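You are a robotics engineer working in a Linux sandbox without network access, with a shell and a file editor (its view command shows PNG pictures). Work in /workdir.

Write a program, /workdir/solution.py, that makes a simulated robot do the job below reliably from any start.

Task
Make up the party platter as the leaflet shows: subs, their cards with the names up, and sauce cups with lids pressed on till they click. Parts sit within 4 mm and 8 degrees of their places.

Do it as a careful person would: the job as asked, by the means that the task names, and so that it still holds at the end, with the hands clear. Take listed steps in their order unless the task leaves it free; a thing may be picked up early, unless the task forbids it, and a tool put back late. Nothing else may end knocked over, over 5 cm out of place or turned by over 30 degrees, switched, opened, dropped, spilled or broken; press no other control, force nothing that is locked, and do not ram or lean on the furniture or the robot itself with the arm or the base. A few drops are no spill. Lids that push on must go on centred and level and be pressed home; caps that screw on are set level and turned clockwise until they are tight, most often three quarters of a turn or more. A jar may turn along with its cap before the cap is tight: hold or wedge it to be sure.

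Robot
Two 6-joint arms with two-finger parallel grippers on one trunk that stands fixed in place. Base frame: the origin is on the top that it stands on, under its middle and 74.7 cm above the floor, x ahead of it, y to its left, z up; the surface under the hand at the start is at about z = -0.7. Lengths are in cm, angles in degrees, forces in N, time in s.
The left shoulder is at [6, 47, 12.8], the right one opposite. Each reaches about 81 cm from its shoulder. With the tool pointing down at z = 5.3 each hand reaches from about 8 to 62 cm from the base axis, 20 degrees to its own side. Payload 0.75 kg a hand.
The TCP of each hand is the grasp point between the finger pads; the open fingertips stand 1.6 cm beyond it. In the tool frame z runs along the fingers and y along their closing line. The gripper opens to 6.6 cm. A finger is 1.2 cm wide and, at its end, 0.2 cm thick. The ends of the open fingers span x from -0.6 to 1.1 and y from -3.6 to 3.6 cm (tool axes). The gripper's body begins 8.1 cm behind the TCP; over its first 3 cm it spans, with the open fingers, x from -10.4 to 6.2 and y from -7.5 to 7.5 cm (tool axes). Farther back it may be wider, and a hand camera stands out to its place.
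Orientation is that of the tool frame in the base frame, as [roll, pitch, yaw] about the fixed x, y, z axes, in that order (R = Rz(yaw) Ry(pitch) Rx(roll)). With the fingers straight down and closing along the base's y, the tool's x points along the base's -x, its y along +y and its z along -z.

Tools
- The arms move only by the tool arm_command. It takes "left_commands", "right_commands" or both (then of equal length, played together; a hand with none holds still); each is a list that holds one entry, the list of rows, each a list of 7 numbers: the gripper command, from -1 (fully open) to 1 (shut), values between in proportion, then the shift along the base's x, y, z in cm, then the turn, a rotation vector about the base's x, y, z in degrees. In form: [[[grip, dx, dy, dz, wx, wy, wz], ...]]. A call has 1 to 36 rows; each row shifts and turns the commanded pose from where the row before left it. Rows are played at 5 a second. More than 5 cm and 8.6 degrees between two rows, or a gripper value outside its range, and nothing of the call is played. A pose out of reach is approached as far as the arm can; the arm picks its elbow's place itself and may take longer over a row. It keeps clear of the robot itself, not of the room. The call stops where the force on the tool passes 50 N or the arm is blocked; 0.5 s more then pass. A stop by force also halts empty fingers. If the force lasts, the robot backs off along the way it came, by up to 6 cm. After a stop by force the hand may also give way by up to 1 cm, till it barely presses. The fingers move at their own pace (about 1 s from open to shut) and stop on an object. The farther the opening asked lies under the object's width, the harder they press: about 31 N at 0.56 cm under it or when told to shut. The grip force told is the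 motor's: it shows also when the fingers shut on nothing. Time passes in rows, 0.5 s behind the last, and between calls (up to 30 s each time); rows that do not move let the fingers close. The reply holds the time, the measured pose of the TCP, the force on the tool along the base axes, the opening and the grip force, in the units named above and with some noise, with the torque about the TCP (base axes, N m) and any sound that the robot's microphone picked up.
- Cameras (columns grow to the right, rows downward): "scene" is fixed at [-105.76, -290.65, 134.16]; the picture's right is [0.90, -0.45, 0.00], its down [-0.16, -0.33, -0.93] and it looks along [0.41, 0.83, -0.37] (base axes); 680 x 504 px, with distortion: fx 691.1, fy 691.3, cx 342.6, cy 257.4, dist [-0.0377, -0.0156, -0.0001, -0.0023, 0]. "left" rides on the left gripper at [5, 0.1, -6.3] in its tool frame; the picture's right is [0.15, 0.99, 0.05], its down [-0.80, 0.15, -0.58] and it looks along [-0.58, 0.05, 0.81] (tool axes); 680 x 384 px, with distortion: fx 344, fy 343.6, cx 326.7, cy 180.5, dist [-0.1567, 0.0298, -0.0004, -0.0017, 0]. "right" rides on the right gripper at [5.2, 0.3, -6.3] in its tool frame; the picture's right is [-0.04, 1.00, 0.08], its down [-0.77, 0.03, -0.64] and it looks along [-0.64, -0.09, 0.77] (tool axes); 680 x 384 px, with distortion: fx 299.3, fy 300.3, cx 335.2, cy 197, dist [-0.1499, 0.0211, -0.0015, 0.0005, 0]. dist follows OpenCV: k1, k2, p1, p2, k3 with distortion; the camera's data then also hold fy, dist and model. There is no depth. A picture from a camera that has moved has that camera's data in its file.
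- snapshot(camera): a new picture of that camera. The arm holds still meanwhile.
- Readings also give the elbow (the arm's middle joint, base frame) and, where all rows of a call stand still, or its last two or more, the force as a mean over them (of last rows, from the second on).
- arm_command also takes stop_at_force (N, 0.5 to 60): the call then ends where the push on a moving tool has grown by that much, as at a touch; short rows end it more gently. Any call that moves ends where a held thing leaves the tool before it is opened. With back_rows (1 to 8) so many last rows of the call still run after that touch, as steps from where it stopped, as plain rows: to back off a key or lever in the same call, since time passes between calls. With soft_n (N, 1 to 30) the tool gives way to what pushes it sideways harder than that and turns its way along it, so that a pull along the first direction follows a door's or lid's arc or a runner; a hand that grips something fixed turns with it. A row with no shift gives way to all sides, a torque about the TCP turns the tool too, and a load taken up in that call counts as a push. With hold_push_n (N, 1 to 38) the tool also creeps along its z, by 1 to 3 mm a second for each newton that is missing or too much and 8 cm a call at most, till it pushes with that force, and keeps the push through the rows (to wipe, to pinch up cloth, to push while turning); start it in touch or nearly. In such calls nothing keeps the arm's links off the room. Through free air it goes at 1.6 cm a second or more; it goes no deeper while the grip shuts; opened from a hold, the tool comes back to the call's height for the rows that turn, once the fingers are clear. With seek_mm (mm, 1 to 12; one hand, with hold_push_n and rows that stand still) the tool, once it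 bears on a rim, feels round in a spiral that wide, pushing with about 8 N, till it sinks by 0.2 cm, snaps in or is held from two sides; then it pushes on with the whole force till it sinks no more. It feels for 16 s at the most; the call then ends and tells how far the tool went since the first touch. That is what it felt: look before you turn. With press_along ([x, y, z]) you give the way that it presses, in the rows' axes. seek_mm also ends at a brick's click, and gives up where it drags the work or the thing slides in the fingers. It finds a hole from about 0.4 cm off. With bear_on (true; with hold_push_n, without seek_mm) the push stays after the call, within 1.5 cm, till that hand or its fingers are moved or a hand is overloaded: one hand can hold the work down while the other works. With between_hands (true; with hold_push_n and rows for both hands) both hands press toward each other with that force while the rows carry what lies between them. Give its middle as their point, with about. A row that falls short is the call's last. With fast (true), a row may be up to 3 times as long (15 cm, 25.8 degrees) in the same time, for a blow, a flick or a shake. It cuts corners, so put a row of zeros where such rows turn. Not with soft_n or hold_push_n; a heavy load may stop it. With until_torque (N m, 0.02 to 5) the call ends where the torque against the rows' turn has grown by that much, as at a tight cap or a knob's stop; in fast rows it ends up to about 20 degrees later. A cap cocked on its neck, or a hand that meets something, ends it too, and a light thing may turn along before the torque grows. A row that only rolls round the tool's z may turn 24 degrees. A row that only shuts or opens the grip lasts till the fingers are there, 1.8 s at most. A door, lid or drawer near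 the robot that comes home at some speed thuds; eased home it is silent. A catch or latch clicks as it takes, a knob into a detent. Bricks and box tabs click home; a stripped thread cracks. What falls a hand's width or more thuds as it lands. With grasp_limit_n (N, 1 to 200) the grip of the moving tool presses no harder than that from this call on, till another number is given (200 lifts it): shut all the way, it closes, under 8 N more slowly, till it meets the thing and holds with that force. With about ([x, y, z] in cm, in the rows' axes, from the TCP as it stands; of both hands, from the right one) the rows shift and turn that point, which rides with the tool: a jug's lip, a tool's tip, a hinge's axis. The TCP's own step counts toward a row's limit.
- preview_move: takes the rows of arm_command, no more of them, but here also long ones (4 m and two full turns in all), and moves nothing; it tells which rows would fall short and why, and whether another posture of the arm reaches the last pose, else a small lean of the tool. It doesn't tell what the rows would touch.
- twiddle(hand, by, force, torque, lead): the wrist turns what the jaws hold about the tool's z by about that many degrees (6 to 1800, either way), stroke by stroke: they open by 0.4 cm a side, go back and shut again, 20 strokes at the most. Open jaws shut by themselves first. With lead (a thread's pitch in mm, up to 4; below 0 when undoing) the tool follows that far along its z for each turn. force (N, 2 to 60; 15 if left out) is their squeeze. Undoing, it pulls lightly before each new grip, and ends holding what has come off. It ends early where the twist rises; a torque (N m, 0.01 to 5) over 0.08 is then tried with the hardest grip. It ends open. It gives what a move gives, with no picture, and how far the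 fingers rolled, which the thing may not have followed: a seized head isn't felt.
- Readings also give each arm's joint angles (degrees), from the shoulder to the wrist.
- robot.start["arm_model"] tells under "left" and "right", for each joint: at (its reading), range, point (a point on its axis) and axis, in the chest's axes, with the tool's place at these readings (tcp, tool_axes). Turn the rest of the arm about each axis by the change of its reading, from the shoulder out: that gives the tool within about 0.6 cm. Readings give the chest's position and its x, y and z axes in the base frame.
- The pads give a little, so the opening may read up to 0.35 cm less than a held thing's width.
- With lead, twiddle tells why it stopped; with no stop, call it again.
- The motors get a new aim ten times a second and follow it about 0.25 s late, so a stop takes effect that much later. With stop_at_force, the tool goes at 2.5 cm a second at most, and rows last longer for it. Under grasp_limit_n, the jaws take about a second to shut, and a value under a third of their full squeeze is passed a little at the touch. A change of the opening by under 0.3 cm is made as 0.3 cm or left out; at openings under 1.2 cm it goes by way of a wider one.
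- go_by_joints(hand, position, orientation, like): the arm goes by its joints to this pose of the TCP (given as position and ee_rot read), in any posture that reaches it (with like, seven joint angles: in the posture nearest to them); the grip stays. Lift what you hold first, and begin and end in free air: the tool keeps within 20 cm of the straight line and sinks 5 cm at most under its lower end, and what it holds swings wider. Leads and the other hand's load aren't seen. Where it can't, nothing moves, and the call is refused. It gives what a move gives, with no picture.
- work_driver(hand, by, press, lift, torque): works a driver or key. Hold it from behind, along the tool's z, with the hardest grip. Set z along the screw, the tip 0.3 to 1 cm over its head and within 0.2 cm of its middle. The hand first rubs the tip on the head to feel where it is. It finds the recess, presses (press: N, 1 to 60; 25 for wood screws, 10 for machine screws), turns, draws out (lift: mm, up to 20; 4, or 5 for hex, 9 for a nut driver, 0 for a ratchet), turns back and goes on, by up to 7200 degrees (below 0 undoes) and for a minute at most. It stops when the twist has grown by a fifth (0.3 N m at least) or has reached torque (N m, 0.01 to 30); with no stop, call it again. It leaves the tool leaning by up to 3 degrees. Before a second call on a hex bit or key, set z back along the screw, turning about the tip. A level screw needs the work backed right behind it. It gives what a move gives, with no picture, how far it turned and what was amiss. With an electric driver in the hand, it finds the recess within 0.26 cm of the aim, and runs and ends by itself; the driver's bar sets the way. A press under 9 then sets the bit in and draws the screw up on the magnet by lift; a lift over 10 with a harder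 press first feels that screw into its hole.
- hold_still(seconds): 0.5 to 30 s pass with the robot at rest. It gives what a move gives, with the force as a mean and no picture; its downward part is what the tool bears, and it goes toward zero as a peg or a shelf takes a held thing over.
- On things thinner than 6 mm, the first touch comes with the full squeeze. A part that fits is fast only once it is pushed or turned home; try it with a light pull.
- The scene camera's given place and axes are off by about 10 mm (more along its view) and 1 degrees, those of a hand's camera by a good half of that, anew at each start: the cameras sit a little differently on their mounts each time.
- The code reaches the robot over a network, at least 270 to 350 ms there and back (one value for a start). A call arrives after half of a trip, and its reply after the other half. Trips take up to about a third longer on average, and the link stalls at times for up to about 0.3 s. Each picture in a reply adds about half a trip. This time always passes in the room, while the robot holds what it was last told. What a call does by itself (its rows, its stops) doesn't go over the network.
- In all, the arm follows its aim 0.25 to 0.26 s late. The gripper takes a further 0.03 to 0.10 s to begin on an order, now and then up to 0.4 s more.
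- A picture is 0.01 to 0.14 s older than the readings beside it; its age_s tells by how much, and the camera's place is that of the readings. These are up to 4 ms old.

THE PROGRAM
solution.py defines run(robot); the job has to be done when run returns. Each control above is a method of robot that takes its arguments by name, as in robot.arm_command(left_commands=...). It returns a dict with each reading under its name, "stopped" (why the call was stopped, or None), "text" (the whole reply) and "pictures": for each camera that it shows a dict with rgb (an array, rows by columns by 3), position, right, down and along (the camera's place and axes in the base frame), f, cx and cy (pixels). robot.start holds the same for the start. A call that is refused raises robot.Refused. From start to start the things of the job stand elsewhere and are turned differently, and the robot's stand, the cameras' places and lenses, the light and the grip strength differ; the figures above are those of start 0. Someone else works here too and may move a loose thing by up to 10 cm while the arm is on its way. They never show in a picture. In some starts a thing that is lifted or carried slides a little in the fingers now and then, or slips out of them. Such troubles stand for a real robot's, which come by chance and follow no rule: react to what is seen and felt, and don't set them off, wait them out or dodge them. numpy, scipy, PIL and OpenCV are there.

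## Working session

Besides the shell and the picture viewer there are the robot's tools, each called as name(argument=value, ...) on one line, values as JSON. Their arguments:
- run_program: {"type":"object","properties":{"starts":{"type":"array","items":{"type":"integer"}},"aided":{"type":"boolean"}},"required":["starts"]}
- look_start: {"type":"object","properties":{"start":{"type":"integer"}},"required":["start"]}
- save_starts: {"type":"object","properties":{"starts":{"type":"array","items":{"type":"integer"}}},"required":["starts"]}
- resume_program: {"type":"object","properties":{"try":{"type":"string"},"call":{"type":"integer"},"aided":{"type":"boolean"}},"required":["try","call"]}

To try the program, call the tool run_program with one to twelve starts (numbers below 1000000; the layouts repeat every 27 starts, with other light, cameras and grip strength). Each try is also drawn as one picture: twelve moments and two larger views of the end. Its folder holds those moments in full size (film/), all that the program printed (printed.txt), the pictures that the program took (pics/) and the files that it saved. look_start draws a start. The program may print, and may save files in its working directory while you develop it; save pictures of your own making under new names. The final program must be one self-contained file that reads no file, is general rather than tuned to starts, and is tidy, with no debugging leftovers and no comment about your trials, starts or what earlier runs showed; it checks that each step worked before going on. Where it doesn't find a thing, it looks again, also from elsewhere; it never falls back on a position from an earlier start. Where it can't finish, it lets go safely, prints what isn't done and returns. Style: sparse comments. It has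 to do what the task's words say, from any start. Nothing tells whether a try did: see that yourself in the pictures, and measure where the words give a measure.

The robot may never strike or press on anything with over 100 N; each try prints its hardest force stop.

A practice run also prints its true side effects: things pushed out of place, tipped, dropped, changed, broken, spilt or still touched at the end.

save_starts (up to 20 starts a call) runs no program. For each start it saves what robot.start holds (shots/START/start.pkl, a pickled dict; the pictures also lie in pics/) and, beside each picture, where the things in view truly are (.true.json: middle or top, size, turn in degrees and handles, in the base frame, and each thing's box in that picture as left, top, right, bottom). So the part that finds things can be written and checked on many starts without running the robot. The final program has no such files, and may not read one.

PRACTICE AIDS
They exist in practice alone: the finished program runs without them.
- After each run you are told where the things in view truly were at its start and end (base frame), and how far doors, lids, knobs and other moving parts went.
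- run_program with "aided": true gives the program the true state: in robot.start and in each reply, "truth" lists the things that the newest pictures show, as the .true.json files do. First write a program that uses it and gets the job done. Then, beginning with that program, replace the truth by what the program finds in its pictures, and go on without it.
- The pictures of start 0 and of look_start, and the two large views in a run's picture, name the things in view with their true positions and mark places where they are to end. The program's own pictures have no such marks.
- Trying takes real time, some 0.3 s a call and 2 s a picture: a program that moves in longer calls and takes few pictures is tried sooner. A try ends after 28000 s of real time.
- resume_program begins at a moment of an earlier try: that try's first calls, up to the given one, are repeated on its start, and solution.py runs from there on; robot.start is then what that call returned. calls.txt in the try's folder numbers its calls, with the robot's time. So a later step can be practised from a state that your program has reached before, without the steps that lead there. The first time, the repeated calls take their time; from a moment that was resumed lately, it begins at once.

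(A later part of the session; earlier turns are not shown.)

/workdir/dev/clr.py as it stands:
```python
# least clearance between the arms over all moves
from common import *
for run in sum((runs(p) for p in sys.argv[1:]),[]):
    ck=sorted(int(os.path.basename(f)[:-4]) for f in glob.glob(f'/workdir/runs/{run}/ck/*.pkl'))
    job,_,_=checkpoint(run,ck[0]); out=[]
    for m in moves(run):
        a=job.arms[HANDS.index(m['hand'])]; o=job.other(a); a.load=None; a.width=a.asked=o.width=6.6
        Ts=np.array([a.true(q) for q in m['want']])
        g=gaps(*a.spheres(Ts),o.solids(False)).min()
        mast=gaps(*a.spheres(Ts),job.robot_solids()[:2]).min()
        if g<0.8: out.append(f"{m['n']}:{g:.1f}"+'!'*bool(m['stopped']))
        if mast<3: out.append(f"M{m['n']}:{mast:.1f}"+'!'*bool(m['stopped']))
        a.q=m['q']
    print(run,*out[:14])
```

```bash
cd /workdir; cat src/h_hands.py src/i_job.py
```

```text
# ---------------------------------------------------------------- handling

class Hands(Survey):
    """Picks parts up and puts them down, looking before each move that has to be exact."""

    def miss(self, arm, part, how):
        if arm.asked == 0:
            arm.jaws(min(arm.width + 2.5, OPEN))
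        if not self.other(arm).load:
            self.find_again(part)
        raise Mishap(f"the {part} {how}")

    def close_on(self, arm, part, grasp, side_view):
        """From the standoff: looks, goes in and grips."""
        arm.settle(backed(part.T @ grasp, part.STANDOFF), 0.15, 1)
        before = part.T
        if not self.confirm(part, [arm.look(), side_view]):
            self.miss(arm, part, "wasn't between the fingers")
        if isinstance(part, Round):
            part.T = pose(part.at, before)
        T = part.T @ grasp
        if not arm.reaches(T, 0.3, 2.0):
            raise Mishap(f"the {part} lies out of reach")
        arm.glide(backed(T, part.STANDOFF - 0.5), 0.5)
        arm.settle(backed(T, part.STANDOFF - 0.5))
        arm.glide(T, 0.5, free=False, rest=2)
        if (inv(arm.T) @ T)[2, 3] > 0.45:
            raise Mishap(f"the fingers don't get round the {part}")
        arm.squeeze(part.SQUEEZE)
        width = 2 * np.abs(grasp[:3, 1]) @ part.half if isinstance(part, Coloured) else 2 * part.half[0]
        if not 0.7 * width - 0.12 < arm.width < width + 0.55:
            self.miss(arm, part, "wasn't gripped")
        part.T = moved(part.T, np.r_[0, 0, 0, part.turn_onto(arm.T[:3, 1]) / 2])
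        arm.load, arm.hold = part, part.clamped(inv(arm.T) @ part.T)
        arm.hold[1, 3] = 0

    def pick(self, arm, part, grasp, side_view):
        self.travel(arm, backed(part.T @ grasp, part.STANDOFF))
        self.close_on(arm, part, grasp, side_view)
        part.seat = None
        loose = shifted(arm.T, 1.3 * UP)
        arm.follow(arm.line(arm.T, loose, 0.7) + arm.line(loose, arm.drawn_out(shifted(loose, 1.2 * UP)), 0.7))

    def release(self, arm):
        part, arm.load = arm.load, None
        arm.jaws(min(2 * part.half[1] + 1.1, OPEN))
        if arm.width < arm.asked - 0.3:
            # Fingers that press outwards would take along what stops them.
            arm.jaws(arm.width - 0.3)
        arm.glide(backed(arm.T, part.STANDOFF), 0.8)
        arm.jaws(part.opening)

    def way_to_put(self, arm, target):
        """The best pose of the hand that has its load at the target, and its cost."""
        Ts = target @ arm.load.turns() @ inv(arm.hold)
        costs = self.strain(arm, Ts, arm.load, arm.load.opening - 1)
        return Ts[costs.argmin()], costs.min()

    def carry(self, arm, target, above):
        T, cost = self.way_to_put(arm, target)
        if cost > 60:
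            raise Mishap(f"the {arm.load} can't be put down as it is held")
        T = shifted(T, above * UP)
        if np.linalg.norm(difference(T, arm.T) / np.repeat([5, 20], 3)) > 1:
            self.park(self.other(arm))
        self.travel(arm, T)
        arm.settle(T, 0.15, 1)

    @staticmethod
    def turned_like(part, target):
        Ts = target @ part.turns()
        return Ts[np.sum(Ts[:, :3, :3] * part.T[:3, :3], (1, 2)).argmax()]

    def check_hold(self, arm, views):
        """Sees how the load sits in the fingers, which it may have slid or swung in."""
        part, tool = arm.load, views[0].tool
        spread = (0.3, 0.3, 0.3, 3, 3, 0.01 if isinstance(part, Round) else 3)
        best, views = Fit(tool @ arm.hold), [self.visible(view, part) for view in views]
        model = self.unsunk(part.model_in_grip(arm.hold[1, :3], arm.width), part.T)
        pads = pose(TIP * [1, 1, 0] + np.clip(arm.hold[2, 3] - part.half[2] / 2, 0, 1.4) * UP)
        for swing, drop in itertools.product((0, 12, -12, 24, -24, 36, -36, 50, -50), (0, 0.5, 1.0, -0.5)):
            T = shifted(tool @ pads @ pose(R=rot_y(swing)) @ inv(pads) @ arm.hold, -drop * UP)
            fit = fit_edges(views, model, T, spread, (16, 10, 6, 5))
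            if fit.merit * (0.3 + fit.least_share) > (1.1 + abs(swing) / 80) * best.merit * (0.3 + best.least_share):
                best = fit
            if best.least_share > 0.72:
                break
        if best.share < 0.45:
            raise Mishap(f"the {part} doesn't show in the hand")
        arm.hold = part.clamped(inv(tool) @ best.T)
        part.T = tool @ arm.hold

    @staticmethod
    def lower(arm, T, step=0.25):
        arm.glide(T, step, free=False, rest=2)
        return arm.T[2, 3] - T[2, 3] < 0.42

    def set_aside(self, arm, stop):
        self.carry(arm, stop, 1.5)
        self.check_hold(arm, [arm.look(), self.watch(self.other(arm), arm.load)])
        T = self.turned_like(arm.load, stop) @ inv(arm.hold)
        arm.glide(shifted(T, 0.6 * UP), 0.5)
        self.lower(arm, T)
        self.release(arm)

    def watch(self, arm, part):
        """A look at what the other hand holds and at the platter, across that hand's own view."""
        holder, platter = self.other(arm), self.platter
        own = unit((holder.T @ holder.mount)[:3, 3] - part.at)
        solids = holder.solids() + [p.solid() for p in self.parts if 0 < np.linalg.norm(p.at - part.at) < 22]
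        landmarks = apply(platter.T, np.r_[Platter.RIM.points[::40], Platter.WELLS * 2] * platter.scale)

        def in_sight(cameras, marks):
            back = cameras[:, None, :3, 3] - marks
            rays = marks + back * np.linspace(0.08, 0.8, 12)[:, None, None, None]
            free = np.min([solid.distance(rays).min(0) for solid in solids], 0) > 0
            return np.mean(free & arm.open_view.clear(-back @ cameras[:, :3, :3]), 1)

        def dislike(Ts):
            cameras = Ts @ arm.mount
            way = unit(cameras[:, :3, 3] - part.at)
            return 3 * (way @ own) ** 2 - part.BROADSIDE * np.abs(way @ part.T[:3, 1]) \
                - 7 * in_sight(cameras, part.solid().corners()[::3]) + 6 * np.exp(-5 * in_sight(cameras, landmarks))

        return self.look_at(part.at, 19, dislike, arm)

    def hover(self, arm, place):
        """Brings the load over its place and looks with both hands. Gives the platter's pose."""
        for _ in range(4):
            self.carry(arm, self.platter.T @ place.T, place.depth + 1.2)
            views, hold = [self.watch(self.other(arm), arm.load), arm.look()][::-1], arm.hold
            self.check_hold(arm, views)
            platter = self.platter_in(views)
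            if platter is None:
                self.park(self.other(arm))
                self.park(arm)
                self.find_platter_again()
            elif np.linalg.norm(difference(arm.hold, hold)[3:]) < 9:
                return platter
        raise Mishap(f"the {arm.load} can't be lined up with its place")

    def set_in(self, arm, place):
        """Lowers the load into its hollow or onto its cup, with the fingertips staying above the platter."""
        for _ in range(3):
            platter = self.hover(arm, place)
            T = self.turned_like(arm.load, platter @ place.T) @ inv(arm.hold)
            above, half_way = (shifted(T, z * UP) for z in (place.depth + 0.25, 0.45 * place.depth))
            tips = apply(T, np.vstack(list(finger_bodies(arm.width))))[:, 2].min()
            arm.glide(above, 0.3)
            arm.settle(above, 0.05, 5)
            if self.lower(arm, half_way):
                if not place.under:
                    arm.settle(half_way, 0.12, 2, free=False)
                if self.lower(arm, shifted(T, max(platter[2, 3] + 0.3 - tips, 0) * UP)):
                    return self.release(arm)
        raise Mishap(f"the {arm.load} doesn't go into its place")

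    def hand_over(self, giver, goal):
        card, taker = giver.load, self.other(giver)
        Ts = np.array([pose((x, y, self.platter.table + 16), rot_z(yaw))
                       for x in (22, 28, 34) for y in (-5, 0, 5) for yaw in range(0, 360, 15)])
        options = []
        onward = self.grip_costs(card, [goal], 1.8, True)[0, self.arms.index(taker)].min(1)
        for grasp, later in zip(card.grasps(), np.minimum(onward + Card.TAKING, 25 + Card.GIVING)):
            grasp = card.turns()[int(grasp[0, 2] * inv(giver.hold)[0, 2] > 0)] @ grasp
            costs = later + self.strain(giver, Ts @ inv(giver.hold)) + self.strain(taker, Ts @ grasp, card, card.opening) / 3
            options.append((costs.min(), Ts[costs.argmin()], grasp))
        cost, T, grasp = min(options, key=lambda option: option[0])
        if cost > 60:
            raise Mishap(f"the {card} can't be handed over")
        self.travel(giver, T @ inv(giver.hold))
        side_view = self.watch(taker, card)
        self.check_hold(giver, [giver.look(), side_view])
        taker.asked = card.opening
        self.travel(taker, backed(card.T @ grasp, 12))
        taker.glide(backed(card.T @ grasp, card.STANDOFF), 1.5)
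        self.close_on(taker, card, grasp, side_view)
        self.release(giver)
        giver.glide(backed(giver.T, 8), 2)
        self.park(giver)
        return taker

    def peck(self, arm, target, offsets, tilt):
        """Feels for the slot with one corner of the card, then rocks the card upright and home."""
        card = arm.load
        side = 1 if inv(arm.hold)[0, 3] > 0 else -1
        hold, (hx, _, hz), depth = arm.hold, card.half, Platter.DEPTH * card.scale
        slot = backed(self.turned_like(card, target), hz - depth)

        def at(inset, aside, height, lean):
            corner = pose((side * (hx - inset), aside, height), rot_y(side * lean))
            return slot @ corner @ pose((-side * hx, 0, hz)) @ inv(hold)

        def short_of(start, *stages):
            path = []
            for *end, rows in stages:
                path += [at(*key) for key in np.linspace(start, end, rows + 1)[1:]]
                start = end
            arm.follow(path, rest=2, free=False)
            return card.at[2] - (path[-1] @ hold)[2, 3]

        while tilt > 2 and self.strain(arm, at(0.6, 0, -0.55, tilt)[None], card)[0] > 60:
            tilt -= 2
        for y in offsets:
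            over, inside = (0.6, y, 0.3, tilt), (0.6, y, -0.55, tilt)
            arm.glide(at(*over), 0.4)
            arm.settle(at(*over), 0.03, 2)
            if short_of(over, (*inside, 6)) < 0.28:
                rocked = short_of(inside, (-0.3, y, -0.6, tilt, 5), (-0.3, y, -0.65, 0, 8)) < 0.4
                return rocked and short_of((-0.3, y, -0.65, 0), (-0.05, y, -depth, 0, 4)) < 0.35
        return False

    def slot_in(self, arm, place):
        card = arm.load
        for spacing, share in zip((0.06, 0.1, 0.05, 0.13, 0.08), (1, 1, 0.55, 1, 0.35)):
            offsets = spacing * np.array([0, 1, -1, 2, -2, 3, -3])
            if self.peck(arm, self.hover(arm, place) @ place.T, offsets, share * card.TILT):
                views = [arm.look(), self.other(arm).look()]
                platter = self.platter_in(views)
                self.check_hold(arm, views)
                if platter is not None and place.holds(inv(platter) @ card.T):
                    return self.release(arm)
            arm.glide(shifted(arm.T, 1.5 * UP), 0.5)
        raise Mishap(f"the {card} doesn't go into its slot")

    def press(self, arm, lid):
        """Pushes on the middle of the lid with shut fingertips, harder and harder till it clicks."""
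        top = lid.at + lid.half[2] * UP
        R = arm.T[:3, :3]
        T = pose(top - R @ (TIP - [np.clip(5 * R[2, 0], -0.5, 0.5), 0, 0]), R)
        arm.squeeze(200)
        arm.glide(shifted(T, 0.4 * UP), 0.5)
        arm.settle(shifted(T, 0.4 * UP))
        arm.glide(T, 0.2, free=False)
        for force in range(5, 60, 6):
            if not arm.clicked and arm.force[2] < 35:
                arm.follow([shifted(T, -0.15 * UP)], rest=2, free=False, push=force)
        arm.follow([T, T] + arm.line(T, shifted(T, 2 * UP), 0.7))
        arm.asked = OPEN
        return arm.clicked


# ---------------------------------------------------------------- the job

class Place:
    """Where a part belongs, in the platter's frame. A lid's place follows its cup's."""

    def __init__(self, kind, flavour, point, scale, under=None):
        self.kind, self.flavour, self.scale, self.under, self.part = kind, flavour, scale, under, None
        self.depth = (kind.HALF[2] if under else Platter.DEPTH) * scale
        self.bed = pose(np.multiply(point, scale) + (kind.HALF[2] * scale - self.depth) * UP)

    def __str__(self):
        return f"lid of the {self.under}" if self.under else f"{self.flavour} {self.kind.__name__.lower()}"

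    @property
    def T(self):
        if not self.under:
            return self.bed
        cup = self.under.part
        return pose((*cup.seat[:2, 3], self.under.bed[2, 3] + cup.half[2]))

    def holds(self, seat, slack=0.0):
        foot = (self.depth / 2 - self.kind.HALF[2] * self.scale) * UP
        off = apply(seat, foot) - apply(self.T, foot)
        turned = abs(wrap(bearing(seat[:3, 0]), 180)) if issubclass(self.kind, Coloured) else 0
        near = np.hypot(*off[:2]) < self.kind.LEEWAY + slack and abs(off[2]) < 0.45 + slack
        return near and max(turned, angle_between(seat[:3, 2], UP)) < 7 + 10 * slack


class Job(Hands):
    def __init__(self, robot):
        super().__init__(robot)
        self.steps = []

    def prepare(self):
        self.get_bearings()
        self.take_stock()
        (columns, sauces), scale = self.read_leaflet(), self.platter.scale
        subs = [[Place(Sub, f, point, scale) for point in Platter.POCKETS[columns.index(f)]] for f in FLAVOURS]
        cards = [Place(Card, f, Platter.SLOTS[columns.index(f)], scale) for f in FLAVOURS]
        cups = [Place(Cup, f, Platter.WELLS[sauces.index(f)], scale) for f in SAUCES]
        self.steps = subs + [cards] + [[cup] for cup in cups] + [[Place(Lid, None, (0, 0, 0), scale, cup)] for cup in cups]

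    def best_leg(self, place):
        spare = [p for p in self.parts if isinstance(p, place.kind) and p.flavour == place.flavour and p.seat is None]
        if not spare:
            raise Failure(f"no {place} was found")
        return min((self.route(part, self.platter.T @ place.T) for part in spare), key=lambda leg: leg.cost)

    def seated(self, part, place, views, slack=0.0):
        """Whether the views show the part in the place; if so it counts as put there."""
        platter = self.platter_in(views)
        if platter is None or not self.confirm(part, views) or not place.holds(inv(platter) @ part.T, slack):
            return False
        place.part, part.seat = part, inv(platter) @ part.T
        self.move_platter(platter)
        return True

    def make_leg(self, leg, place):
        arm, part, before = leg.arm, leg.part, leg.part.T

        def dislike(Ts):
            return 3 * (Ts[:, :3, 1] @ (before @ leg.grasp)[:3, 1]) ** 2 + 6 * part.end_on((Ts @ arm.mount)[:, :3, 3])

        side_view = self.look_at(part.at, 15, dislike, arm)
        if not self.confirm(part, [side_view]):
            return self.find_again(part)
        on_platter = not place.under and self.platter.solid().distance(part.at) < 3
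        if on_platter and self.seated(part, place, [side_view], 0.01 * len(self.failed_at)):
            return
        if isinstance(part, Round):
            part.T = pose(part.at, before)
        leg = self.route(part, self.platter.T @ place.T)
        if leg.cost > 200:
            raise Mishap(f"there is no way to take the {part}")
        arm, leg.arm.asked = leg.arm, part.opening
        self.park(self.other(arm))
        self.pick(arm, part, leg.grasp, side_view)
        if leg.stop is None:
            arm = self.hand_over(arm, self.platter.T @ place.T)
        elif not leg.last:
            return self.set_aside(arm, leg.stop)
        self.deliver(arm, place)

    def deliver(self, arm, place):
        part, arm.clicked = arm.load, False
        (self.slot_in if isinstance(part, Card) else self.set_in)(arm, place)
        if place.under:
            if not self.press(arm, part):
                raise Mishap(f"the {place} didn't click")
            place.part, part.seat = part, place.T
        else:
            part.T = self.turned_like(part, self.platter.T @ place.T)
            if not self.seated(part, place, [arm.look(), self.other(arm).look()]):
                raise Mishap(f"the {part} doesn't sit right")

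    def let_go(self, arm):
        """Sets down whatever the hand holds, as nearly upright as it can."""
        if arm.holding:
            part, options = arm.load, []
            righting = turn_between(part.T[:3, 2], UP) if isinstance(part, Round) else part.turn_onto(UP)
            spots = np.array([pose(spot) for spot in self.free_spots(part)])
            for share, yaw in itertools.product((1, 0.8, 0.6, 0.4, 0.2, 0), range(0, 360, 30)):
                R = rot_z(yaw) @ turn(share * righting)
                height = -((part.solid().corners() - part.at) @ R[2]).min()
                Ts = spots @ pose(height * UP, R @ part.T[:3, :3]) @ inv(arm.hold)
                options += zip(self.strain(arm, Ts, part) + (1 - share) * np.linalg.norm(righting) / 3, Ts)
            cost, T = min(options, key=lambda option: option[0])
            if cost < 60:
                self.park(self.other(arm))
                self.travel(arm, shifted(T, 1.5 * UP))
                self.lower(arm, T)
        if arm.load:
            self.release(arm)
        elif arm.asked == 0:
            arm.jaws(min(arm.width + 2.5, OPEN))

    def advance(self, place):
        for arm in self.arms:
            if part := arm.load:
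                arm.squeeze(part.SQUEEZE)
            if part and not arm.holding:
                arm.load, part.SQUEEZE = None, min(type(part).SQUEEZE + 0.6, 200)
                if not self.other(arm).load:
                    self.find_again(part)
            elif not isinstance(part, Card):
                self.let_go(arm)
        for arm in self.arms:
            if arm.load:
                goal = self.platter.T @ place.T
                return self.deliver(arm if self.way_to_put(arm, goal)[1] < 15 else self.hand_over(arm, goal), place)
        self.make_leg(self.best_leg(place), place)

    def fill(self, place):
        for _ in range(12):
            try:
                self.advance(place)
            except Mishap as mishap:
                print(f"Trying again: {mishap}")
                self.failed_at += [arm.T for arm in self.arms]
            if place.part:
                return self.failed_at.clear()
        raise Failure(f"the {place} couldn't be put in place")

    def order_cost(self, places):
        """What it costs to fill the places in this order, each part then being in the way of the later ones."""
        cost = 0
        for k, place in enumerate(places):
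            self.reserved = [p.kind(self.platter.T @ p.T, p.scale).solid() for p in places[:k]]
            cost += min(self.best_leg(place).cost, 200)
        self.reserved = []
        return cost

    def work(self):
        for step in self.steps:
            while empty := [place for place in step if not place.part]:
                self.fill(min(itertools.permutations(empty), key=self.order_cost)[0])

    def review(self):
        """Looks the full platter over and puts right what has shifted. Gives the lids that don't show."""
        views, doubtful = [self.look_at(self.platter.T[:3, 3], 24, None, arm) for arm in self.arms], []
        for place in sum(self.steps, []):
            part = place.part
            closer = (self.look_at(part.at, distance) for distance in (15, 19))
            for view in itertools.chain(best_views(views, part.at, 2), closer):
                part.T = self.platter.T @ part.seat
                if isinstance(part, Cup) or self.seated(part, place, [view], 0.2):
                    break
            else:
                if place.under:
                    doubtful.append(place)
                else:
                    place.part = part.seat = None
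                    self.fill(place)
        return doubtful

    def withdraw(self):
        for arm, step in itertools.product(self.arms * 2, (self.let_go, self.park)):
            with suppress(Mishap):
                step(arm)


def run(robot):
    job = Job(robot)
    try:
        job.prepare()
        job.work()
        for place in job.review():
            print(f"The {place} clicked, but doesn't show in its place.")
    except (Failure, Mishap) as trouble:
        print(f"Stopping: {trouble}")
    job.withdraw()
    undone = [str(place) for place in sum(job.steps, []) if not place.part] if job.steps else ["everything"]
    print("Not done: " + ", ".join(undone) if undone else "The platter is made up.")
```

```bash
cd /workdir; cat src/[a-w]_*.py > solution.py; python3 -m pyflakes solution.py 2>&1 | head; python3 -c "import solution"; awk '{ if (length($0)>125) c++ } END {print c, NR}' solution.py; awk '{ if (length($0)>m) m=length($0) } END {print m}' solution.py; cp solution.py /tmp/final_a.py; df -h . | tail -1; (cd dev; python3 clr.py 040)
```

```text
python3.13: No module named pyflakes
8 2287
129
/dev/vda        252G   12G   70G  15% /
040_start112 M123:2.6 M142:2.4 M325:2.8 M461:2.6 M463:2.2 M553:2.7 M555:2.7 M556:2.8 M557:2.9
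040_start115 M222:1.0 M224:1.2 M225:1.4 M226:1.4 M229:1.3 M230:1.3 M259:2.0 M272:1.7 M285:2.4 M286:2.4 M290:2.3 M291:2.3 M293:2.6 M295:2.7
040_start116 M280:-1.7 M281:-1.4 M283:1.2 M284:1.5 M285:1.5 M286:1.7 M295:2.5 M327:-1.8 M328:-1.7 M330:0.9 M331:1.4 M340:2.5
040_start118 M121:2.6 M138:2.3 M296:2.3 M298:2.7 M299:2.4 M302:2.6 M303:2.8 M339:-1.7 M340:-1.3 M342:1.0 M343:1.1 M344:1.3 M353:2.3 M717:2.8
040_start121 M229:2.0 M244:2.1 M310:2.8 M361:-1.8 M362:-1.6 M363:0.5 M365:0.9 M366:0.9 M367:0.9 M368:0.9 M369:1.1 M378:2.0 M491:2.4 M544:2.2
040_start122 M305:-1.6 M306:-1.2 M308:1.0 M309:1.1 M310:1.3 M319:2.2 M355:-1.8 M356:-1.4 M358:0.8 M359:1.0 M360:1.0 M361:1.2 M370:2.1 M420:2.6
040_start124 M149:2.3 M154:2.2 M155:2.2 M157:2.1 M159:2.2 M160:2.7 M162:1.5 M163:1.9 M165:2.1 M166:2.1 M169:2.0 M170:2.0 M201:3.0 M202:3.0
040_start126 M327:-1.8 M328:-1.5 M330:0.6 M331:1.0 M332:1.0 M333:1.2 M342:2.2
040_start127 M286:2.9 M305:2.9 M322:-1.6 M323:-1.4 M324:0.9 M326:1.1 M327:1.2 M328:1.2 M329:1.2 M330:1.5 M339:2.3 M508:3.0
040_start131 M111:2.5 M114:1.5 M168:2.0 M171:2.6 M206:1.5 M207:1.5 M211:1.7 M212:1.6 M214:1.7 M216:1.7 M219:1.5 M220:1.5 M222:1.6 M223:1.8
040_start133 M192:2.0 M194:2.0 M218:2.4 M220:2.3 M323:1.5
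040_start134 M207:2.6 M224:2.7 M291:2.6
```

run_program(starts=[216,217,218,219,220,221,222,223,224,225,226,227])

```text
start 216: the program ran to its end; ended at 1403 s after 694 calls; force stops 0; side effects: none; picture: runs/041_start216/film.png
truly, at the start (base frame, cm): party platter middle [35.4, -4.3, 0.1], turned -88.0 degrees; ham sub middle [12.6, -1.2, 1.8], turned 5.0 degrees; ham sub middle [43.9, 44.7, 1.8], turned 179.0 degrees; ham card middle [41.7, -28.9, 3.6], turned -102.0 degrees; turkey sub middle [31.3, 20.2, 3.0], turned 2.0 degrees; turkey sub middle [41.3, 20.1, 3.0], turned 88.0 degrees; turkey card middle [51.0, -30.9, 3.6], turned -102.0 degrees; veggie sub middle [43.7, 31.0, 3.0], turned 176.0 degrees; veggie sub middle [24.3, 34.8, 3.0], turned 32.0 degrees; veggie card middle [46.3, -29.9, 3.6], turned -102.0 degrees; marinara sauce cup middle [28.2, -60.7, 1.0], turned -17.0 degrees; garlic sauce cup middle [19.7, -35.0, 1.0], turned -59.0 degrees; pesto sauce cup middle [17.9, -9.0, 1.0], turned -93.0 degrees; honey mustard sauce cup middle [18.8, -26.7, 1.0], turned -168.0 degrees; sauce lid middle [25.4, -48.9, -0.2], turned -170.0 degrees; sauce lid middle [59.9, -48.9, -0.2], turned 13.0 degrees
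truly, at the end (base frame, cm): party platter middle [35.3, -4.5, 0.1], turned -88.0 degrees; ham sub middle [33.8, 5.7, 2.2], turned -88.0 degrees; ham sub middle [41.1, 5.9, 2.2], turned 93.0 degrees; ham card middle [45.9, 6.2, 3.6], turned 92.0 degrees; turkey sub middle [41.4, -4.3, 2.2], turned 92.0 degrees; turkey sub middle [34.2, -4.7, 2.2], turned 92.0 degrees; turkey card middle [46.8, -4.3, 3.6], turned 92.0 degrees; veggie sub middle [34.4, -14.8, 2.2], turned -88.0 degrees; veggie sub middle [41.6, -14.6, 2.2], turned -88.0 degrees; veggie card middle [47.0, -14.5, 3.6], turned -88.0 degrees; marinara sauce cup middle [26.0, 6.7, 1.5], turned 28.0 degrees; garlic sauce cup middle [26.4, -1.0, 1.5], turned -95.0 degrees; pesto sauce cup middle [26.4, -8.9, 1.5], turned -98.0 degrees; honey mustard sauce cup middle [26.6, -16.6, 1.5], turned 178.0 degrees; sauce lid middle [26.4, -1.0, 3.1], turned -78.0 degrees; sauce lid middle [26.6, -16.6, 3.1], turned 89.0 degrees
The platter is made up.

start 217: the program ran to its end; ended at 1595 s after 794 calls; force stops 0; side effects: none; picture: runs/041_start217/film.png
truly, at the start (base frame, cm): party platter middle [34.7, 16.3, 0.7], turned -79.0 degrees; ham sub middle [34.0, 43.8, 3.5], turned -124.0 degrees; ham sub middle [24.8, 60.5, 3.5], turned 48.0 degrees; ham card middle [49.8, -8.6, 4.2], turned -83.0 degrees; turkey sub middle [24.0, 43.2, 3.5], turned 97.0 degrees; turkey sub middle [44.7, 48.8, 3.5], turned -38.0 degrees; turkey card middle [45.0, -9.2, 4.2], turned -83.0 degrees; veggie sub middle [44.8, 59.4, 3.5], turned -169.0 degrees; veggie sub middle [15.0, 20.7, 2.3], turned -75.0 degrees; veggie card middle [40.3, -9.7, 4.2], turned 97.0 degrees; marinara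 sauce cup middle [30.2, -14.1, 1.6], turned 14.0 degrees; garlic sauce cup middle [39.4, -28.4, 1.6], turned -46.0 degrees; pesto sauce cup middle [15.4, -30.4, 1.6], turned 154.0 degrees; honey mustard sauce cup middle [18.6, -13.2, 1.6], turned 174.0 degrees; sauce lid middle [16.2, 2.8, 0.3], turned -47.0 degrees; sauce lid middle [29.4, -27.5, 0.3], turned 7.0 degrees
truly, at the end (base frame, cm): party platter middle [34.7, 16.3, 0.7], turned -78.0 degrees; ham sub middle [31.3, 26.4, 2.8], turned 102.0 degrees; ham sub middle [38.6, 27.9, 2.8], turned -78.0 degrees; ham card middle [43.7, 28.9, 4.2], turned -78.0 degrees; turkey sub middle [33.6, 16.1, 2.8], turned 101.0 degrees; turkey sub middle [40.8, 17.6, 2.8], turned -78.0 degrees; turkey card middle [45.5, 18.6, 4.2], turned -78.0 degrees; veggie sub middle [42.8, 7.3, 2.8], turned 102.0 degrees; veggie sub middle [35.7, 5.9, 2.8], turned -78.0 degrees; veggie card middle [48.1, 8.4, 4.2], turned 102.0 degrees; marinara sauce cup middle [23.4, 26.3, 2.0], turned 123.0 degrees; garlic sauce cup middle [25.0, 18.2, 2.0], turned 137.0 degrees; pesto sauce cup middle [26.5, 10.7, 2.0], turned -46.0 degrees; honey mustard sauce cup middle [28.1, 2.9, 2.0], turned 149.0 degrees; sauce lid middle [23.4, 26.3, 3.7], turned -13.0 degrees; sauce lid middle [25.0, 18.2, 3.7], turned -124.0 degrees
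Trying again: the veggie card doesn't sit right
The platter is made up.

start 218: the program ran to its end; ended at 1460 s after 728 calls; force stops 0; side effects: none; picture: runs/041_start218/film.png
truly, at the start (base frame, cm): party platter middle [35.2, -11.0, 0.2], turned -92.0 degrees; ham sub middle [38.2, 42.4, 1.9], turned 138.0 degrees; ham sub middle [41.0, 27.5, 3.0], turned -11.0 degrees; ham card middle [37.2, -37.0, 3.7], turned 85.0 degrees; turkey sub middle [37.6, 16.7, 3.0], turned -108.0 degrees; turkey sub middle [18.6, 27.7, 2.6], turned -8.0 degrees; turkey card middle [46.6, -37.9, 3.7], turned -95.0 degrees; veggie sub middle [54.9, 21.0, 1.9], turned 4.0 degrees; veggie sub middle [15.3, 9.8, 1.9], turned -148.0 degrees; veggie card middle [41.9, -37.5, 3.7], turned 85.0 degrees; marinara sauce cup middle [12.2, -27.5, 1.1], turned 173.0 degrees; garlic sauce cup middle [26.6, -43.7, 1.1], turned 71.0 degrees; pesto sauce cup middle [12.2, -7.5, 1.1], turned 149.0 degrees; honey mustard sauce cup middle [19.0, -50.5, 1.1], turned 94.0 degrees; sauce lid middle [25.0, -61.9, -0.2], turned -91.0 degrees; sauce lid middle [27.7, -33.6, -0.2], turned 26.0 degrees
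truly, at the end (base frame, cm): party platter middle [35.3, -10.8, 0.2], turned -92.0 degrees; ham sub middle [41.6, -1.0, 2.3], turned 88.0 degrees; ham sub middle [34.4, -0.5, 2.3], turned -91.0 degrees; ham card middle [46.9, -0.9, 3.7], turned -92.0 degrees; turkey sub middle [41.3, -11.0, 2.3], turned -92.0 degrees; turkey sub middle [33.9, -10.8, 2.3], turned 88.0 degrees; turkey card middle [46.5, -11.2, 3.7], turned -92.0 degrees; veggie sub middle [41.0, -21.2, 2.3], turned -92.0 degrees; veggie sub middle [33.8, -20.9, 2.3], turned -92.0 degrees; veggie card middle [45.9, -21.4, 3.7], turned 88.0 degrees; marinara sauce cup middle [26.8, 0.9, 1.5], turned 135.0 degrees; garlic sauce cup middle [26.7, -6.8, 1.5], turned 91.0 degrees; pesto sauce cup middle [26.4, -14.6, 1.5], turned 110.0 degrees; honey mustard sauce cup middle [26.0, -22.3, 1.5], turned -173.0 degrees; sauce lid middle [26.4, -14.6, 3.2], turned -18.0 degrees; sauce lid middle [26.7, -6.8, 3.2], turned 38.0 degrees
Trying again: the honey mustard cup can't be put down as it is held
The platter is made up.

start 219: the program ran to its end; ended at 1400 s after 663 calls; force stops 0; side effects: none; picture: runs/041_start219/film.png
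truly, at the start (base frame, cm): party platter middle [31.3, 7.6, 0.7], turned 1.0 degrees; ham sub middle [16.4, 35.0, 2.4], turned -107.0 degrees; ham sub middle [33.4, 44.5, 3.6], turned -76.0 degrees; ham card middle [52.2, -12.7, 4.3], turned -88.0 degrees; turkey sub middle [30.5, 25.7, 3.6], turned 4.0 degrees; turkey sub middle [48.4, 52.7, 2.4], turned 119.0 degrees; turkey card middle [47.4, -12.9, 4.3], turned -88.0 degrees; veggie sub middle [56.9, 40.9, 2.4], turned 113.0 degrees; veggie sub middle [27.2, 37.9, 3.6], turned 143.0 degrees; veggie card middle [42.6, -13.1, 4.3], turned 92.0 degrees; marinara sauce cup middle [27.7, -19.1, 1.6], turned -55.0 degrees; garlic sauce cup middle [19.3, -16.1, 1.6], turned -175.0 degrees; pesto sauce cup middle [63.6, -28.1, 1.6], turned -5.0 degrees; honey mustard sauce cup middle [37.7, -21.1, 1.6], turned -101.0 degrees; sauce lid middle [18.9, -37.1, 0.3], turned -147.0 degrees; sauce lid middle [11.3, -27.7, 0.3], turned -171.0 degrees
truly, at the end (base frame, cm): party platter middle [30.9, 7.7, 0.7], turned 2.0 degrees; ham sub middle [20.4, 6.2, 2.9], turned 2.0 degrees; ham sub middle [20.2, 13.5, 2.9], turned 2.0 degrees; ham card middle [20.1, 18.7, 4.3], turned 1.0 degrees; turkey sub middle [30.8, 6.4, 2.9], turned 2.0 degrees; turkey sub middle [30.6, 13.8, 2.9], turned -178.0 degrees; turkey card middle [30.7, 18.9, 4.3], turned 1.0 degrees; veggie sub middle [41.1, 14.1, 2.9], turned 2.0 degrees; veggie sub middle [41.4, 6.6, 2.9], turned -178.0 degrees; veggie card middle [41.2, 19.5, 4.3], turned -178.0 degrees; marinara sauce cup middle [19.3, -1.9, 2.1], turned -17.0 degrees; garlic sauce cup middle [27.2, -1.7, 2.1], turned 164.0 degrees; pesto sauce cup middle [35.0, -1.5, 2.1], turned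 3.0 degrees; honey mustard sauce cup middle [43.0, -1.2, 2.1], turned -92.0 degrees; sauce lid middle [43.0, -1.2, 3.8], turned 36.0 degrees; sauce lid middle [35.0, -1.5, 3.8], turned 148.0 degrees
The platter is made up.

start 220: the program ran to its end; ended at 1658 s after 799 calls; force stops 0; side effects: none; picture: runs/041_start220/film.png
truly, at the start (base frame, cm): party platter middle [40.7, -1.1, 0.0], turned 92.0 degrees; ham sub middle [17.3, 23.9, 1.7], turned 143.0 degrees; ham sub middle [45.4, 26.5, 2.9], turned -179.0 degrees; ham card middle [42.8, -29.5, 3.5], turned 102.0 degrees; turkey sub middle [19.3, 37.4, 1.7], turned 65.0 degrees; turkey sub middle [55.2, 33.4, 1.7], turned 17.0 degrees; turkey card middle [52.1, -27.5, 3.5], turned 102.0 degrees; veggie sub middle [35.3, 35.3, 2.9], turned 53.0 degrees; veggie sub middle [35.2, 23.1, 2.9], turned 13.0 degrees; veggie card middle [47.5, -28.5, 3.5], turned 102.0 degrees; marinara sauce cup middle [12.1, -12.7, 0.9], turned -24.0 degrees; garlic sauce cup middle [62.4, -33.4, 0.9], turned 101.0 degrees; pesto sauce cup middle [27.7, -36.4, 0.9], turned 118.0 degrees; sauce lid middle [29.0, -50.0, -0.4], turned -92.0 degrees; sauce lid middle [50.8, -47.3, -0.4], turned 46.0 degrees; sauce lid middle [25.2, -23.7, -0.4], turned -110.0 degrees
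truly, at the end (base frame, cm): party platter middle [40.7, -1.1, 0.0], turned 92.0 degrees; ham sub middle [34.9, -11.7, 2.1], turned -88.0 degrees; ham sub middle [42.4, -11.6, 2.1], turned 92.0 degrees; ham card middle [30.2, -11.9, 3.5], turned 92.0 degrees; turkey sub middle [34.7, -1.3, 2.1], turned 92.0 degrees; turkey sub middle [42.0, -1.1, 2.1], turned 92.0 degrees; turkey card middle [29.7, -1.5, 3.5], turned 92.0 degrees; veggie sub middle [34.2, 9.1, 2.1], turned -88.0 degrees; veggie sub middle [41.4, 9.4, 2.1], turned -88.0 degrees; veggie card middle [29.1, 9.0, 3.5], turned -88.0 degrees; marinara sauce cup middle [50.0, -12.5, 1.3], turned -59.0 degrees; garlic sauce cup middle [49.8, -4.4, 1.3], turned 157.0 degrees; honey mustard sauce cup middle [49.1, 11.0, 1.3], turned -105.0 degrees; sauce lid middle [49.8, -4.4, 3.0], turned -172.0 degrees; sauce lid middle [50.0, -12.5, 3.0], turned -169.0 degrees; sauce lid middle [49.6, 3.1, 3.0], turned 155.0 degrees
The platter is made up.

start 221: the program ran to its end; ended at 1190 s after 555 calls; force stops 0; side effects: none; picture: runs/041_start221/film.png
truly, at the start (base frame, cm): party platter middle [32.7, -4.6, 0.6], turned -96.0 degrees; ham sub middle [12.0, 1.6, 2.2], turned -90.0 degrees; ham sub middle [43.2, 31.4, 3.4], turned 68.0 degrees; ham card middle [45.8, -27.9, 4.0], turned 91.0 degrees; turkey sub middle [51.7, 28.5, 2.9], turned -11.0 degrees; turkey sub middle [40.7, 19.6, 3.4], turned 49.0 degrees; turkey card middle [41.1, -27.9, 4.0], turned 91.0 degrees; veggie sub middle [33.8, 30.5, 3.4], turned -125.0 degrees; veggie sub middle [23.4, 26.7, 3.4], turned 106.0 degrees; veggie card middle [36.4, -28.0, 4.0], turned 91.0 degrees; marinara sauce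 cup middle [33.3, -49.2, 1.5], turned 10.0 degrees; garlic sauce cup middle [7.4, -29.0, 1.5], turned -108.0 degrees; pesto sauce cup middle [2.2, -12.1, 1.5], turned -104.0 degrees; honey mustard sauce cup middle [25.8, -26.5, 1.5], turned -84.0 degrees; sauce lid middle [20.7, -53.5, 0.2], turned 96.0 degrees; sauce lid middle [22.9, -39.5, 0.2], turned 34.0 degrees
truly, at the end (base frame, cm): party platter middle [32.7, -4.6, 0.6], turned -96.0 degrees; ham sub middle [39.8, 4.9, 2.6], turned -96.0 degrees; ham sub middle [32.5, 5.7, 2.6], turned 84.0 degrees; ham card middle [44.8, 4.4, 4.0], turned -96.0 degrees; turkey sub middle [31.4, -4.6, 2.6], turned -96.0 degrees; turkey sub middle [38.7, -5.2, 2.6], turned 84.0 degrees; turkey card middle [43.4, -5.7, 4.0], turned -96.0 degrees; veggie sub middle [37.7, -15.5, 2.6], turned 84.0 degrees; veggie sub middle [30.3, -14.6, 2.6], turned -96.0 degrees; veggie card middle [42.6, -16.0, 4.0], turned 84.0 degrees; marinara sauce cup middle [25.2, 7.9, 1.9], turned 77.0 degrees; garlic sauce cup middle [24.2, 0.2, 1.9], turned 168.0 degrees; pesto sauce cup middle [11.8, -21.2, 2.1], turned -151.0 degrees; honey mustard sauce cup middle [25.8, -26.5, 1.5], turned -84.0 degrees; sauce lid middle [20.7, -53.5, 0.2], turned 96.0 degrees; sauce lid middle [22.9, -39.5, 0.2], turned 34.0 degrees
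Trying again: stopped in row 12 (right hand): the held thing left the tool; the commanded pose is now the measured one
Stopping: the pesto cup is nowhere to be seen
Not done: pesto cup, honey mustard cup, lid of the marinara cup, lid of the garlic cup, lid of the pesto cup, lid of the honey mustard cup

start 222: the program ran to its end; ended at 1409 s after 700 calls; force stops 0; side effects: none; picture: runs/041_start222/film.png
truly, at the start (base frame, cm): party platter middle [40.6, -7.0, 0.4], turned -68.0 degrees; ham sub middle [32.0, 33.4, 3.2], turned 29.0 degrees; ham sub middle [20.2, 31.9, 3.2], turned 152.0 degrees; ham card middle [42.0, -36.5, 3.6], turned -74.0 degrees; turkey sub middle [29.9, 16.4, 3.2], turned -169.0 degrees; turkey sub middle [50.6, 29.7, 2.9], turned 18.0 degrees; turkey card middle [50.3, -34.2, 3.6], turned 106.0 degrees; veggie sub middle [18.0, 6.5, 2.0], turned 126.0 degrees; veggie sub middle [19.8, 21.5, 2.4], turned -92.0 degrees; veggie card middle [46.1, -35.4, 3.6], turned -74.0 degrees; pesto sauce cup middle [37.3, -59.3, 1.3], turned 79.0 degrees; honey mustard sauce cup middle [19.0, -6.0, 1.3], turned -114.0 degrees; sauce lid middle [30.8, -49.0, 0.1], turned 140.0 degrees; sauce lid middle [34.1, -41.8, 0.1], turned 175.0 degrees; sauce lid middle [55.2, -51.6, 0.1], turned -142.0 degrees; sauce lid middle [65.0, -32.3, 0.1], turned 152.0 degrees
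truly, at the end (base frame, cm): party platter middle [40.4, -6.7, 0.4], turned -68.0 degrees; ham sub middle [35.8, 1.7, 2.3], turned -67.0 degrees; ham sub middle [42.0, 4.2, 2.3], turned 113.0 degrees; ham card middle [46.0, 5.7, 3.6], turned 112.0 degrees; turkey sub middle [39.3, -7.2, 2.3], turned -67.0 degrees; turkey sub middle [45.5, -4.7, 2.3], turned -68.0 degrees; turkey card middle [49.9, -2.9, 3.6], turned 112.0 degrees; veggie sub middle [49.2, -13.3, 2.3], turned 112.0 degrees; veggie sub middle [43.0, -15.8, 2.3], turned -68.0 degrees; veggie card middle [53.6, -11.5, 3.6], turned 112.0 degrees; marinara sauce cup middle [28.9, 0.0, 1.6], turned -153.0 degrees; garlic sauce cup middle [31.6, -6.6, 1.6], turned -136.0 degrees; pesto sauce cup middle [34.3, -13.1, 1.6], turned 177.0 degrees; honey mustard sauce cup middle [37.0, -19.8, 1.6], turned -129.0 degrees; sauce lid middle [34.3, -13.1, 3.2], turned -146.0 degrees; sauce lid middle [31.6, -6.6, 3.2], turned -124.0 degrees
Trying again: stopped in row 5 (left hand): the held thing left the tool; the commanded pose is now the measured one
Trying again: the garlic cup doesn't sit right
The platter is made up.

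start 223: the program ran to its end; ended at 1555 s after 734 calls; force stops 0; side effects: none; picture: runs/041_start223/film.png
truly, at the start (base frame, cm): party platter middle [40.6, -14.3, 0.7], turned -86.0 degrees; ham sub middle [21.4, 31.9, 3.4], turned 107.0 degrees; ham sub middle [32.0, 12.4, 3.4], turned 38.0 degrees; ham card middle [40.8, -38.0, 4.0], turned -110.0 degrees; turkey sub middle [20.4, 16.8, 3.4], turned -109.0 degrees; turkey sub middle [44.2, 27.3, 3.4], turned -95.0 degrees; turkey card middle [45.0, -39.5, 4.0], turned 70.0 degrees; veggie sub middle [56.5, 16.2, 2.2], turned 165.0 degrees; veggie sub middle [19.7, -2.3, 2.2], turned 111.0 degrees; veggie card middle [49.3, -41.1, 4.0], turned -110.0 degrees; marinara sauce cup middle [17.9, -28.7, 1.5], turned -108.0 degrees; garlic sauce cup middle [16.3, -15.4, 1.5], turned -18.0 degrees; pesto sauce cup middle [35.4, -45.5, 1.5], turned -10.0 degrees; honey mustard sauce cup middle [33.4, -37.0, 1.5], turned 64.0 degrees; sauce lid middle [25.4, -60.8, 0.3], turned 132.0 degrees; sauce lid middle [42.7, -64.8, 0.3], turned -156.0 degrees
truly, at the end (base frame, cm): party platter middle [40.6, -14.3, 0.7], turned -86.0 degrees; ham sub middle [45.7, -4.2, 2.6], turned -86.0 degrees; ham sub middle [38.7, -4.8, 2.6], turned -86.0 degrees; ham card middle [50.2, -3.6, 4.0], turned 94.0 degrees; turkey sub middle [46.4, -13.8, 2.6], turned -86.0 degrees; turkey sub middle [39.4, -14.3, 2.6], turned -86.0 degrees; turkey card middle [51.2, -13.4, 4.0], turned 94.0 degrees; veggie sub middle [40.2, -24.2, 2.6], turned -86.0 degrees; veggie sub middle [47.2, -23.6, 2.6], turned 94.0 degrees; veggie card middle [52.0, -23.3, 4.0], turned -86.0 degrees; marinara sauce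 cup middle [31.5, -3.9, 1.9], turned -134.0 degrees; garlic sauce cup middle [31.9, -11.4, 1.9], turned -52.0 degrees; pesto sauce cup middle [32.2, -18.7, 1.9], turned 16.0 degrees; honey mustard sauce cup middle [33.0, -26.1, 1.9], turned 91.0 degrees; sauce lid middle [31.5, -3.9, 3.5], turned -127.0 degrees; sauce lid middle [31.9, -11.4, 3.5], turned -74.0 degrees
Trying again: the turkey sub doesn't sit right
The platter is made up.

start 224: the program ran to its end; ended at 1505 s after 737 calls; force stops 0; side effects: none; picture: runs/041_start224/film.png
truly, at the start (base frame, cm): party platter middle [37.7, 7.9, 0.8], turned -89.0 degrees; ham sub middle [33.0, 30.4, 3.5], turned 71.0 degrees; ham sub middle [16.6, 30.0, 3.0], turned 142.0 degrees; ham card middle [43.1, -15.9, 4.1], turned 114.0 degrees; turkey sub middle [24.0, 30.6, 3.5], turned 93.0 degrees; turkey sub middle [48.4, 47.8, 2.4], turned 143.0 degrees; turkey card middle [39.0, -17.7, 4.1], turned -66.0 degrees; veggie sub middle [43.5, 31.5, 3.5], turned -158.0 degrees; veggie sub middle [33.5, 50.5, 3.3], turned 115.0 degrees; veggie card middle [47.2, -14.1, 4.1], turned -66.0 degrees; marinara sauce cup middle [17.0, 4.7, 1.7], turned -73.0 degrees; garlic sauce cup middle [56.1, -37.0, 1.7], turned -51.0 degrees; pesto sauce cup middle [49.2, -31.2, 1.7], turned -19.0 degrees; honey mustard sauce cup middle [33.1, -28.6, 1.7], turned -180.0 degrees; sauce lid middle [10.2, -29.8, 0.4], turned -61.0 degrees; sauce lid middle [19.4, -10.1, 0.4], turned -30.0 degrees
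truly, at the end (base frame, cm): party platter middle [37.6, 7.9, 0.8], turned -89.0 degrees; ham sub middle [43.1, 17.8, 2.8], turned 92.0 degrees; ham sub middle [36.2, 17.6, 2.8], turned 91.0 degrees; ham card middle [47.9, 17.9, 4.1], turned 91.0 degrees; turkey sub middle [36.5, 8.0, 2.8], turned 92.0 degrees; turkey sub middle [43.3, 8.2, 2.8], turned 92.0 degrees; turkey card middle [47.8, 8.2, 4.1], turned -89.0 degrees; veggie sub middle [36.6, -1.9, 2.8], turned 92.0 degrees; veggie sub middle [43.6, -1.7, 2.8], turned -89.0 degrees; veggie card middle [48.1, -1.6, 4.1], turned -89.0 degrees; marinara sauce cup middle [28.8, 18.7, 2.1], turned -18.0 degrees; garlic sauce cup middle [29.0, 11.2, 2.1], turned -123.0 degrees; pesto sauce cup middle [29.2, 4.1, 2.1], turned 5.0 degrees; honey mustard sauce cup middle [29.5, -3.2, 2.1], turned 179.0 degrees; sauce lid middle [29.0, 11.2, 3.6], turned 121.0 degrees; sauce lid middle [28.8, 18.7, 3.6], turned 13.0 degrees
Trying again: the marinara cup doesn't sit right
The platter is made up.

start 225: the program ran to its end; ended at 1588 s after 741 calls; force stops 0; side effects: none; picture: runs/041_start225/film.png
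truly, at the start (base frame, cm): party platter middle [38.1, -11.1, 0.7], turned -86.0 degrees; ham sub middle [18.0, -3.2, 2.2], turned 103.0 degrees; ham sub middle [46.7, 16.8, 3.4], turned -44.0 degrees; ham card middle [43.2, -33.4, 3.9], turned 91.0 degrees; turkey sub middle [48.3, 31.2, 2.9], turned 158.0 degrees; turkey sub middle [30.5, 18.4, 3.4], turned -14.0 degrees; turkey card middle [47.7, -33.3, 3.9], turned 91.0 degrees; veggie sub middle [14.5, 22.9, 2.2], turned 133.0 degrees; veggie sub middle [20.2, 37.8, 3.0], turned -16.0 degrees; veggie card middle [52.2, -33.2, 3.9], turned 91.0 degrees; marinara sauce cup middle [28.0, -31.0, 1.5], turned 158.0 degrees; garlic sauce cup middle [16.4, -14.4, 1.5], turned 14.0 degrees; pesto sauce cup middle [23.1, -59.3, 1.5], turned -53.0 degrees; sauce lid middle [20.2, -42.7, 0.3], turned 73.0 degrees; sauce lid middle [31.2, -59.5, 0.3], turned 40.0 degrees; sauce lid middle [62.0, -33.3, 0.3], turned -86.0 degrees
truly, at the end (base frame, cm): party platter middle [38.1, -11.1, 0.6], turned -86.0 degrees; ham sub middle [43.3, -1.0, 2.6], turned -87.0 degrees; ham sub middle [36.2, -1.6, 2.6], turned 93.0 degrees; ham card middle [48.1, -0.8, 3.9], turned -87.0 degrees; turkey sub middle [43.9, -10.7, 2.6], turned 94.0 degrees; turkey sub middle [36.9, -11.2, 2.6], turned 94.0 degrees; turkey card middle [48.6, -10.5, 3.9], turned -87.0 degrees; veggie sub middle [37.5, -20.9, 2.6], turned 94.0 degrees; veggie sub middle [44.4, -20.5, 2.6], turned -86.0 degrees; veggie card middle [49.6, -20.3, 3.9], turned 94.0 degrees; marinara sauce cup middle [29.1, -0.8, 1.9], turned 120.0 degrees; garlic sauce cup middle [29.3, -8.1, 1.9], turned -18.0 degrees; pesto sauce cup middle [30.0, -15.2, 1.9], turned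 25.0 degrees; honey mustard sauce cup middle [30.5, -22.6, 1.9], turned 61.0 degrees; sauce lid middle [30.5, -22.6, 3.5], turned -170.0 degrees; sauce lid middle [29.3, -8.1, 3.5], turned 133.0 degrees
The platter is made up.

start 226: the program ran to its end; ended at 1455 s after 708 calls; force stops 0; side effects: none; picture: runs/041_start226/film.png
truly, at the start (base frame, cm): party platter middle [38.8, 0.0, 0.6], turned -84.0 degrees; ham sub middle [17.4, 26.7, 2.2], turned 16.0 degrees; ham sub middle [16.6, 17.0, 2.2], turned -52.0 degrees; ham card middle [48.6, -29.4, 4.0], turned 98.0 degrees; turkey sub middle [52.9, 40.3, 3.3], turned 130.0 degrees; turkey sub middle [38.2, 58.0, 2.2], turned -174.0 degrees; turkey card middle [53.2, -28.7, 4.0], turned -82.0 degrees; veggie sub middle [47.9, 26.0, 3.3], turned -102.0 degrees; veggie sub middle [22.7, 41.7, 2.7], turned 106.0 degrees; veggie card middle [57.8, -28.0, 4.0], turned -82.0 degrees; marinara sauce cup middle [25.4, -44.5, 1.5], turned -154.0 degrees; garlic sauce cup middle [16.4, 3.6, 1.5], turned 113.0 degrees; pesto sauce cup middle [50.9, -48.6, 1.5], turned 102.0 degrees; honey mustard sauce cup middle [12.6, -11.4, 1.5], turned -173.0 degrees; sauce lid middle [14.3, -20.3, 0.2], turned 98.0 degrees; sauce lid middle [32.1, -58.0, 0.2], turned 115.0 degrees
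truly, at the end (base frame, cm): party platter middle [38.8, 0.0, 0.6], turned -84.0 degrees; ham sub middle [43.5, 10.7, 2.6], turned -84.0 degrees; ham sub middle [36.4, 9.9, 2.6], turned -84.0 degrees; ham card middle [48.6, 11.2, 4.0], turned 96.0 degrees; turkey sub middle [44.6, 0.4, 2.6], turned -83.0 degrees; turkey sub middle [37.5, -0.1, 2.6], turned 97.0 degrees; turkey card middle [49.8, 1.1, 4.0], turned -84.0 degrees; veggie sub middle [38.7, -10.3, 2.6], turned 97.0 degrees; veggie sub middle [45.8, -9.4, 2.6], turned 95.0 degrees; veggie card middle [50.8, -8.9, 4.0], turned -84.0 degrees; marinara sauce cup middle [28.7, 10.2, 1.9], turned 64.0 degrees; garlic sauce cup middle [29.5, 2.7, 1.9], turned 159.0 degrees; pesto sauce cup middle [30.4, -4.9, 1.9], turned 154.0 degrees; honey mustard sauce cup middle [31.4, -12.4, 1.9], turned 155.0 degrees; sauce lid middle [29.5, 2.7, 3.5], turned 82.0 degrees; sauce lid middle [30.4, -4.9, 3.5], turned -141.0 degrees
The platter is made up.

start 227: the program ran to its end; ended at 1475 s after 693 calls; force stops 0; side effects: none; picture: runs/041_start227/film.png
truly, at the start (base frame, cm): party platter middle [39.0, -8.7, 0.8], turned -88.0 degrees; ham sub middle [13.7, 10.3, 2.9], turned -137.0 degrees; ham sub middle [29.6, 14.2, 3.4], turned 126.0 degrees; ham card middle [42.6, -33.3, 3.9], turned 94.0 degrees; turkey sub middle [30.6, 26.3, 3.4], turned -71.0 degrees; turkey sub middle [55.9, 26.5, 2.4], turned -80.0 degrees; turkey card middle [51.0, -32.7, 3.9], turned 94.0 degrees; veggie sub middle [37.5, 17.2, 3.4], turned 141.0 degrees; veggie sub middle [11.9, 21.8, 2.7], turned -42.0 degrees; veggie card middle [46.8, -33.0, 3.9], turned 94.0 degrees; marinara sauce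 cup middle [26.6, -44.4, 1.6], turned -146.0 degrees; garlic sauce cup middle [43.7, -55.7, 1.6], turned 12.0 degrees; honey mustard sauce cup middle [26.0, -31.0, 1.6], turned -100.0 degrees; sauce lid middle [34.4, -27.3, 0.4], turned 36.0 degrees; sauce lid middle [32.6, -57.6, 0.4], turned -41.0 degrees; sauce lid middle [57.8, -32.1, 0.4], turned -7.0 degrees
truly, at the end (base frame, cm): party platter middle [38.9, -8.7, 0.8], turned -88.0 degrees; ham sub middle [44.0, 0.7, 2.6], turned -88.0 degrees; ham sub middle [37.7, 0.3, 2.6], turned 91.0 degrees; ham card middle [48.7, 0.8, 3.9], turned -88.0 degrees; turkey sub middle [37.8, -8.8, 2.6], turned 87.0 degrees; turkey sub middle [44.4, -8.5, 2.6], turned 91.0 degrees; turkey card middle [48.9, -8.5, 3.9], turned -88.0 degrees; veggie sub middle [38.0, -17.9, 2.6], turned 92.0 degrees; veggie sub middle [44.5, -17.9, 2.6], turned -88.0 degrees; veggie card middle [49.4, -17.5, 3.9], turned 92.0 degrees; marinara sauce cup middle [30.6, 1.3, 2.0], turned -115.0 degrees; garlic sauce cup middle [30.7, -5.6, 2.0], turned 70.0 degrees; pesto sauce cup middle [31.0, -12.5, 2.0], turned -159.0 degrees; honey mustard sauce cup middle [31.2, -19.3, 2.0], turned -107.0 degrees; sauce lid middle [31.2, -19.3, 3.5], turned 15.0 degrees; sauce lid middle [30.7, -5.6, 3.5], turned 35.0 degrees
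The platter is made up.
```

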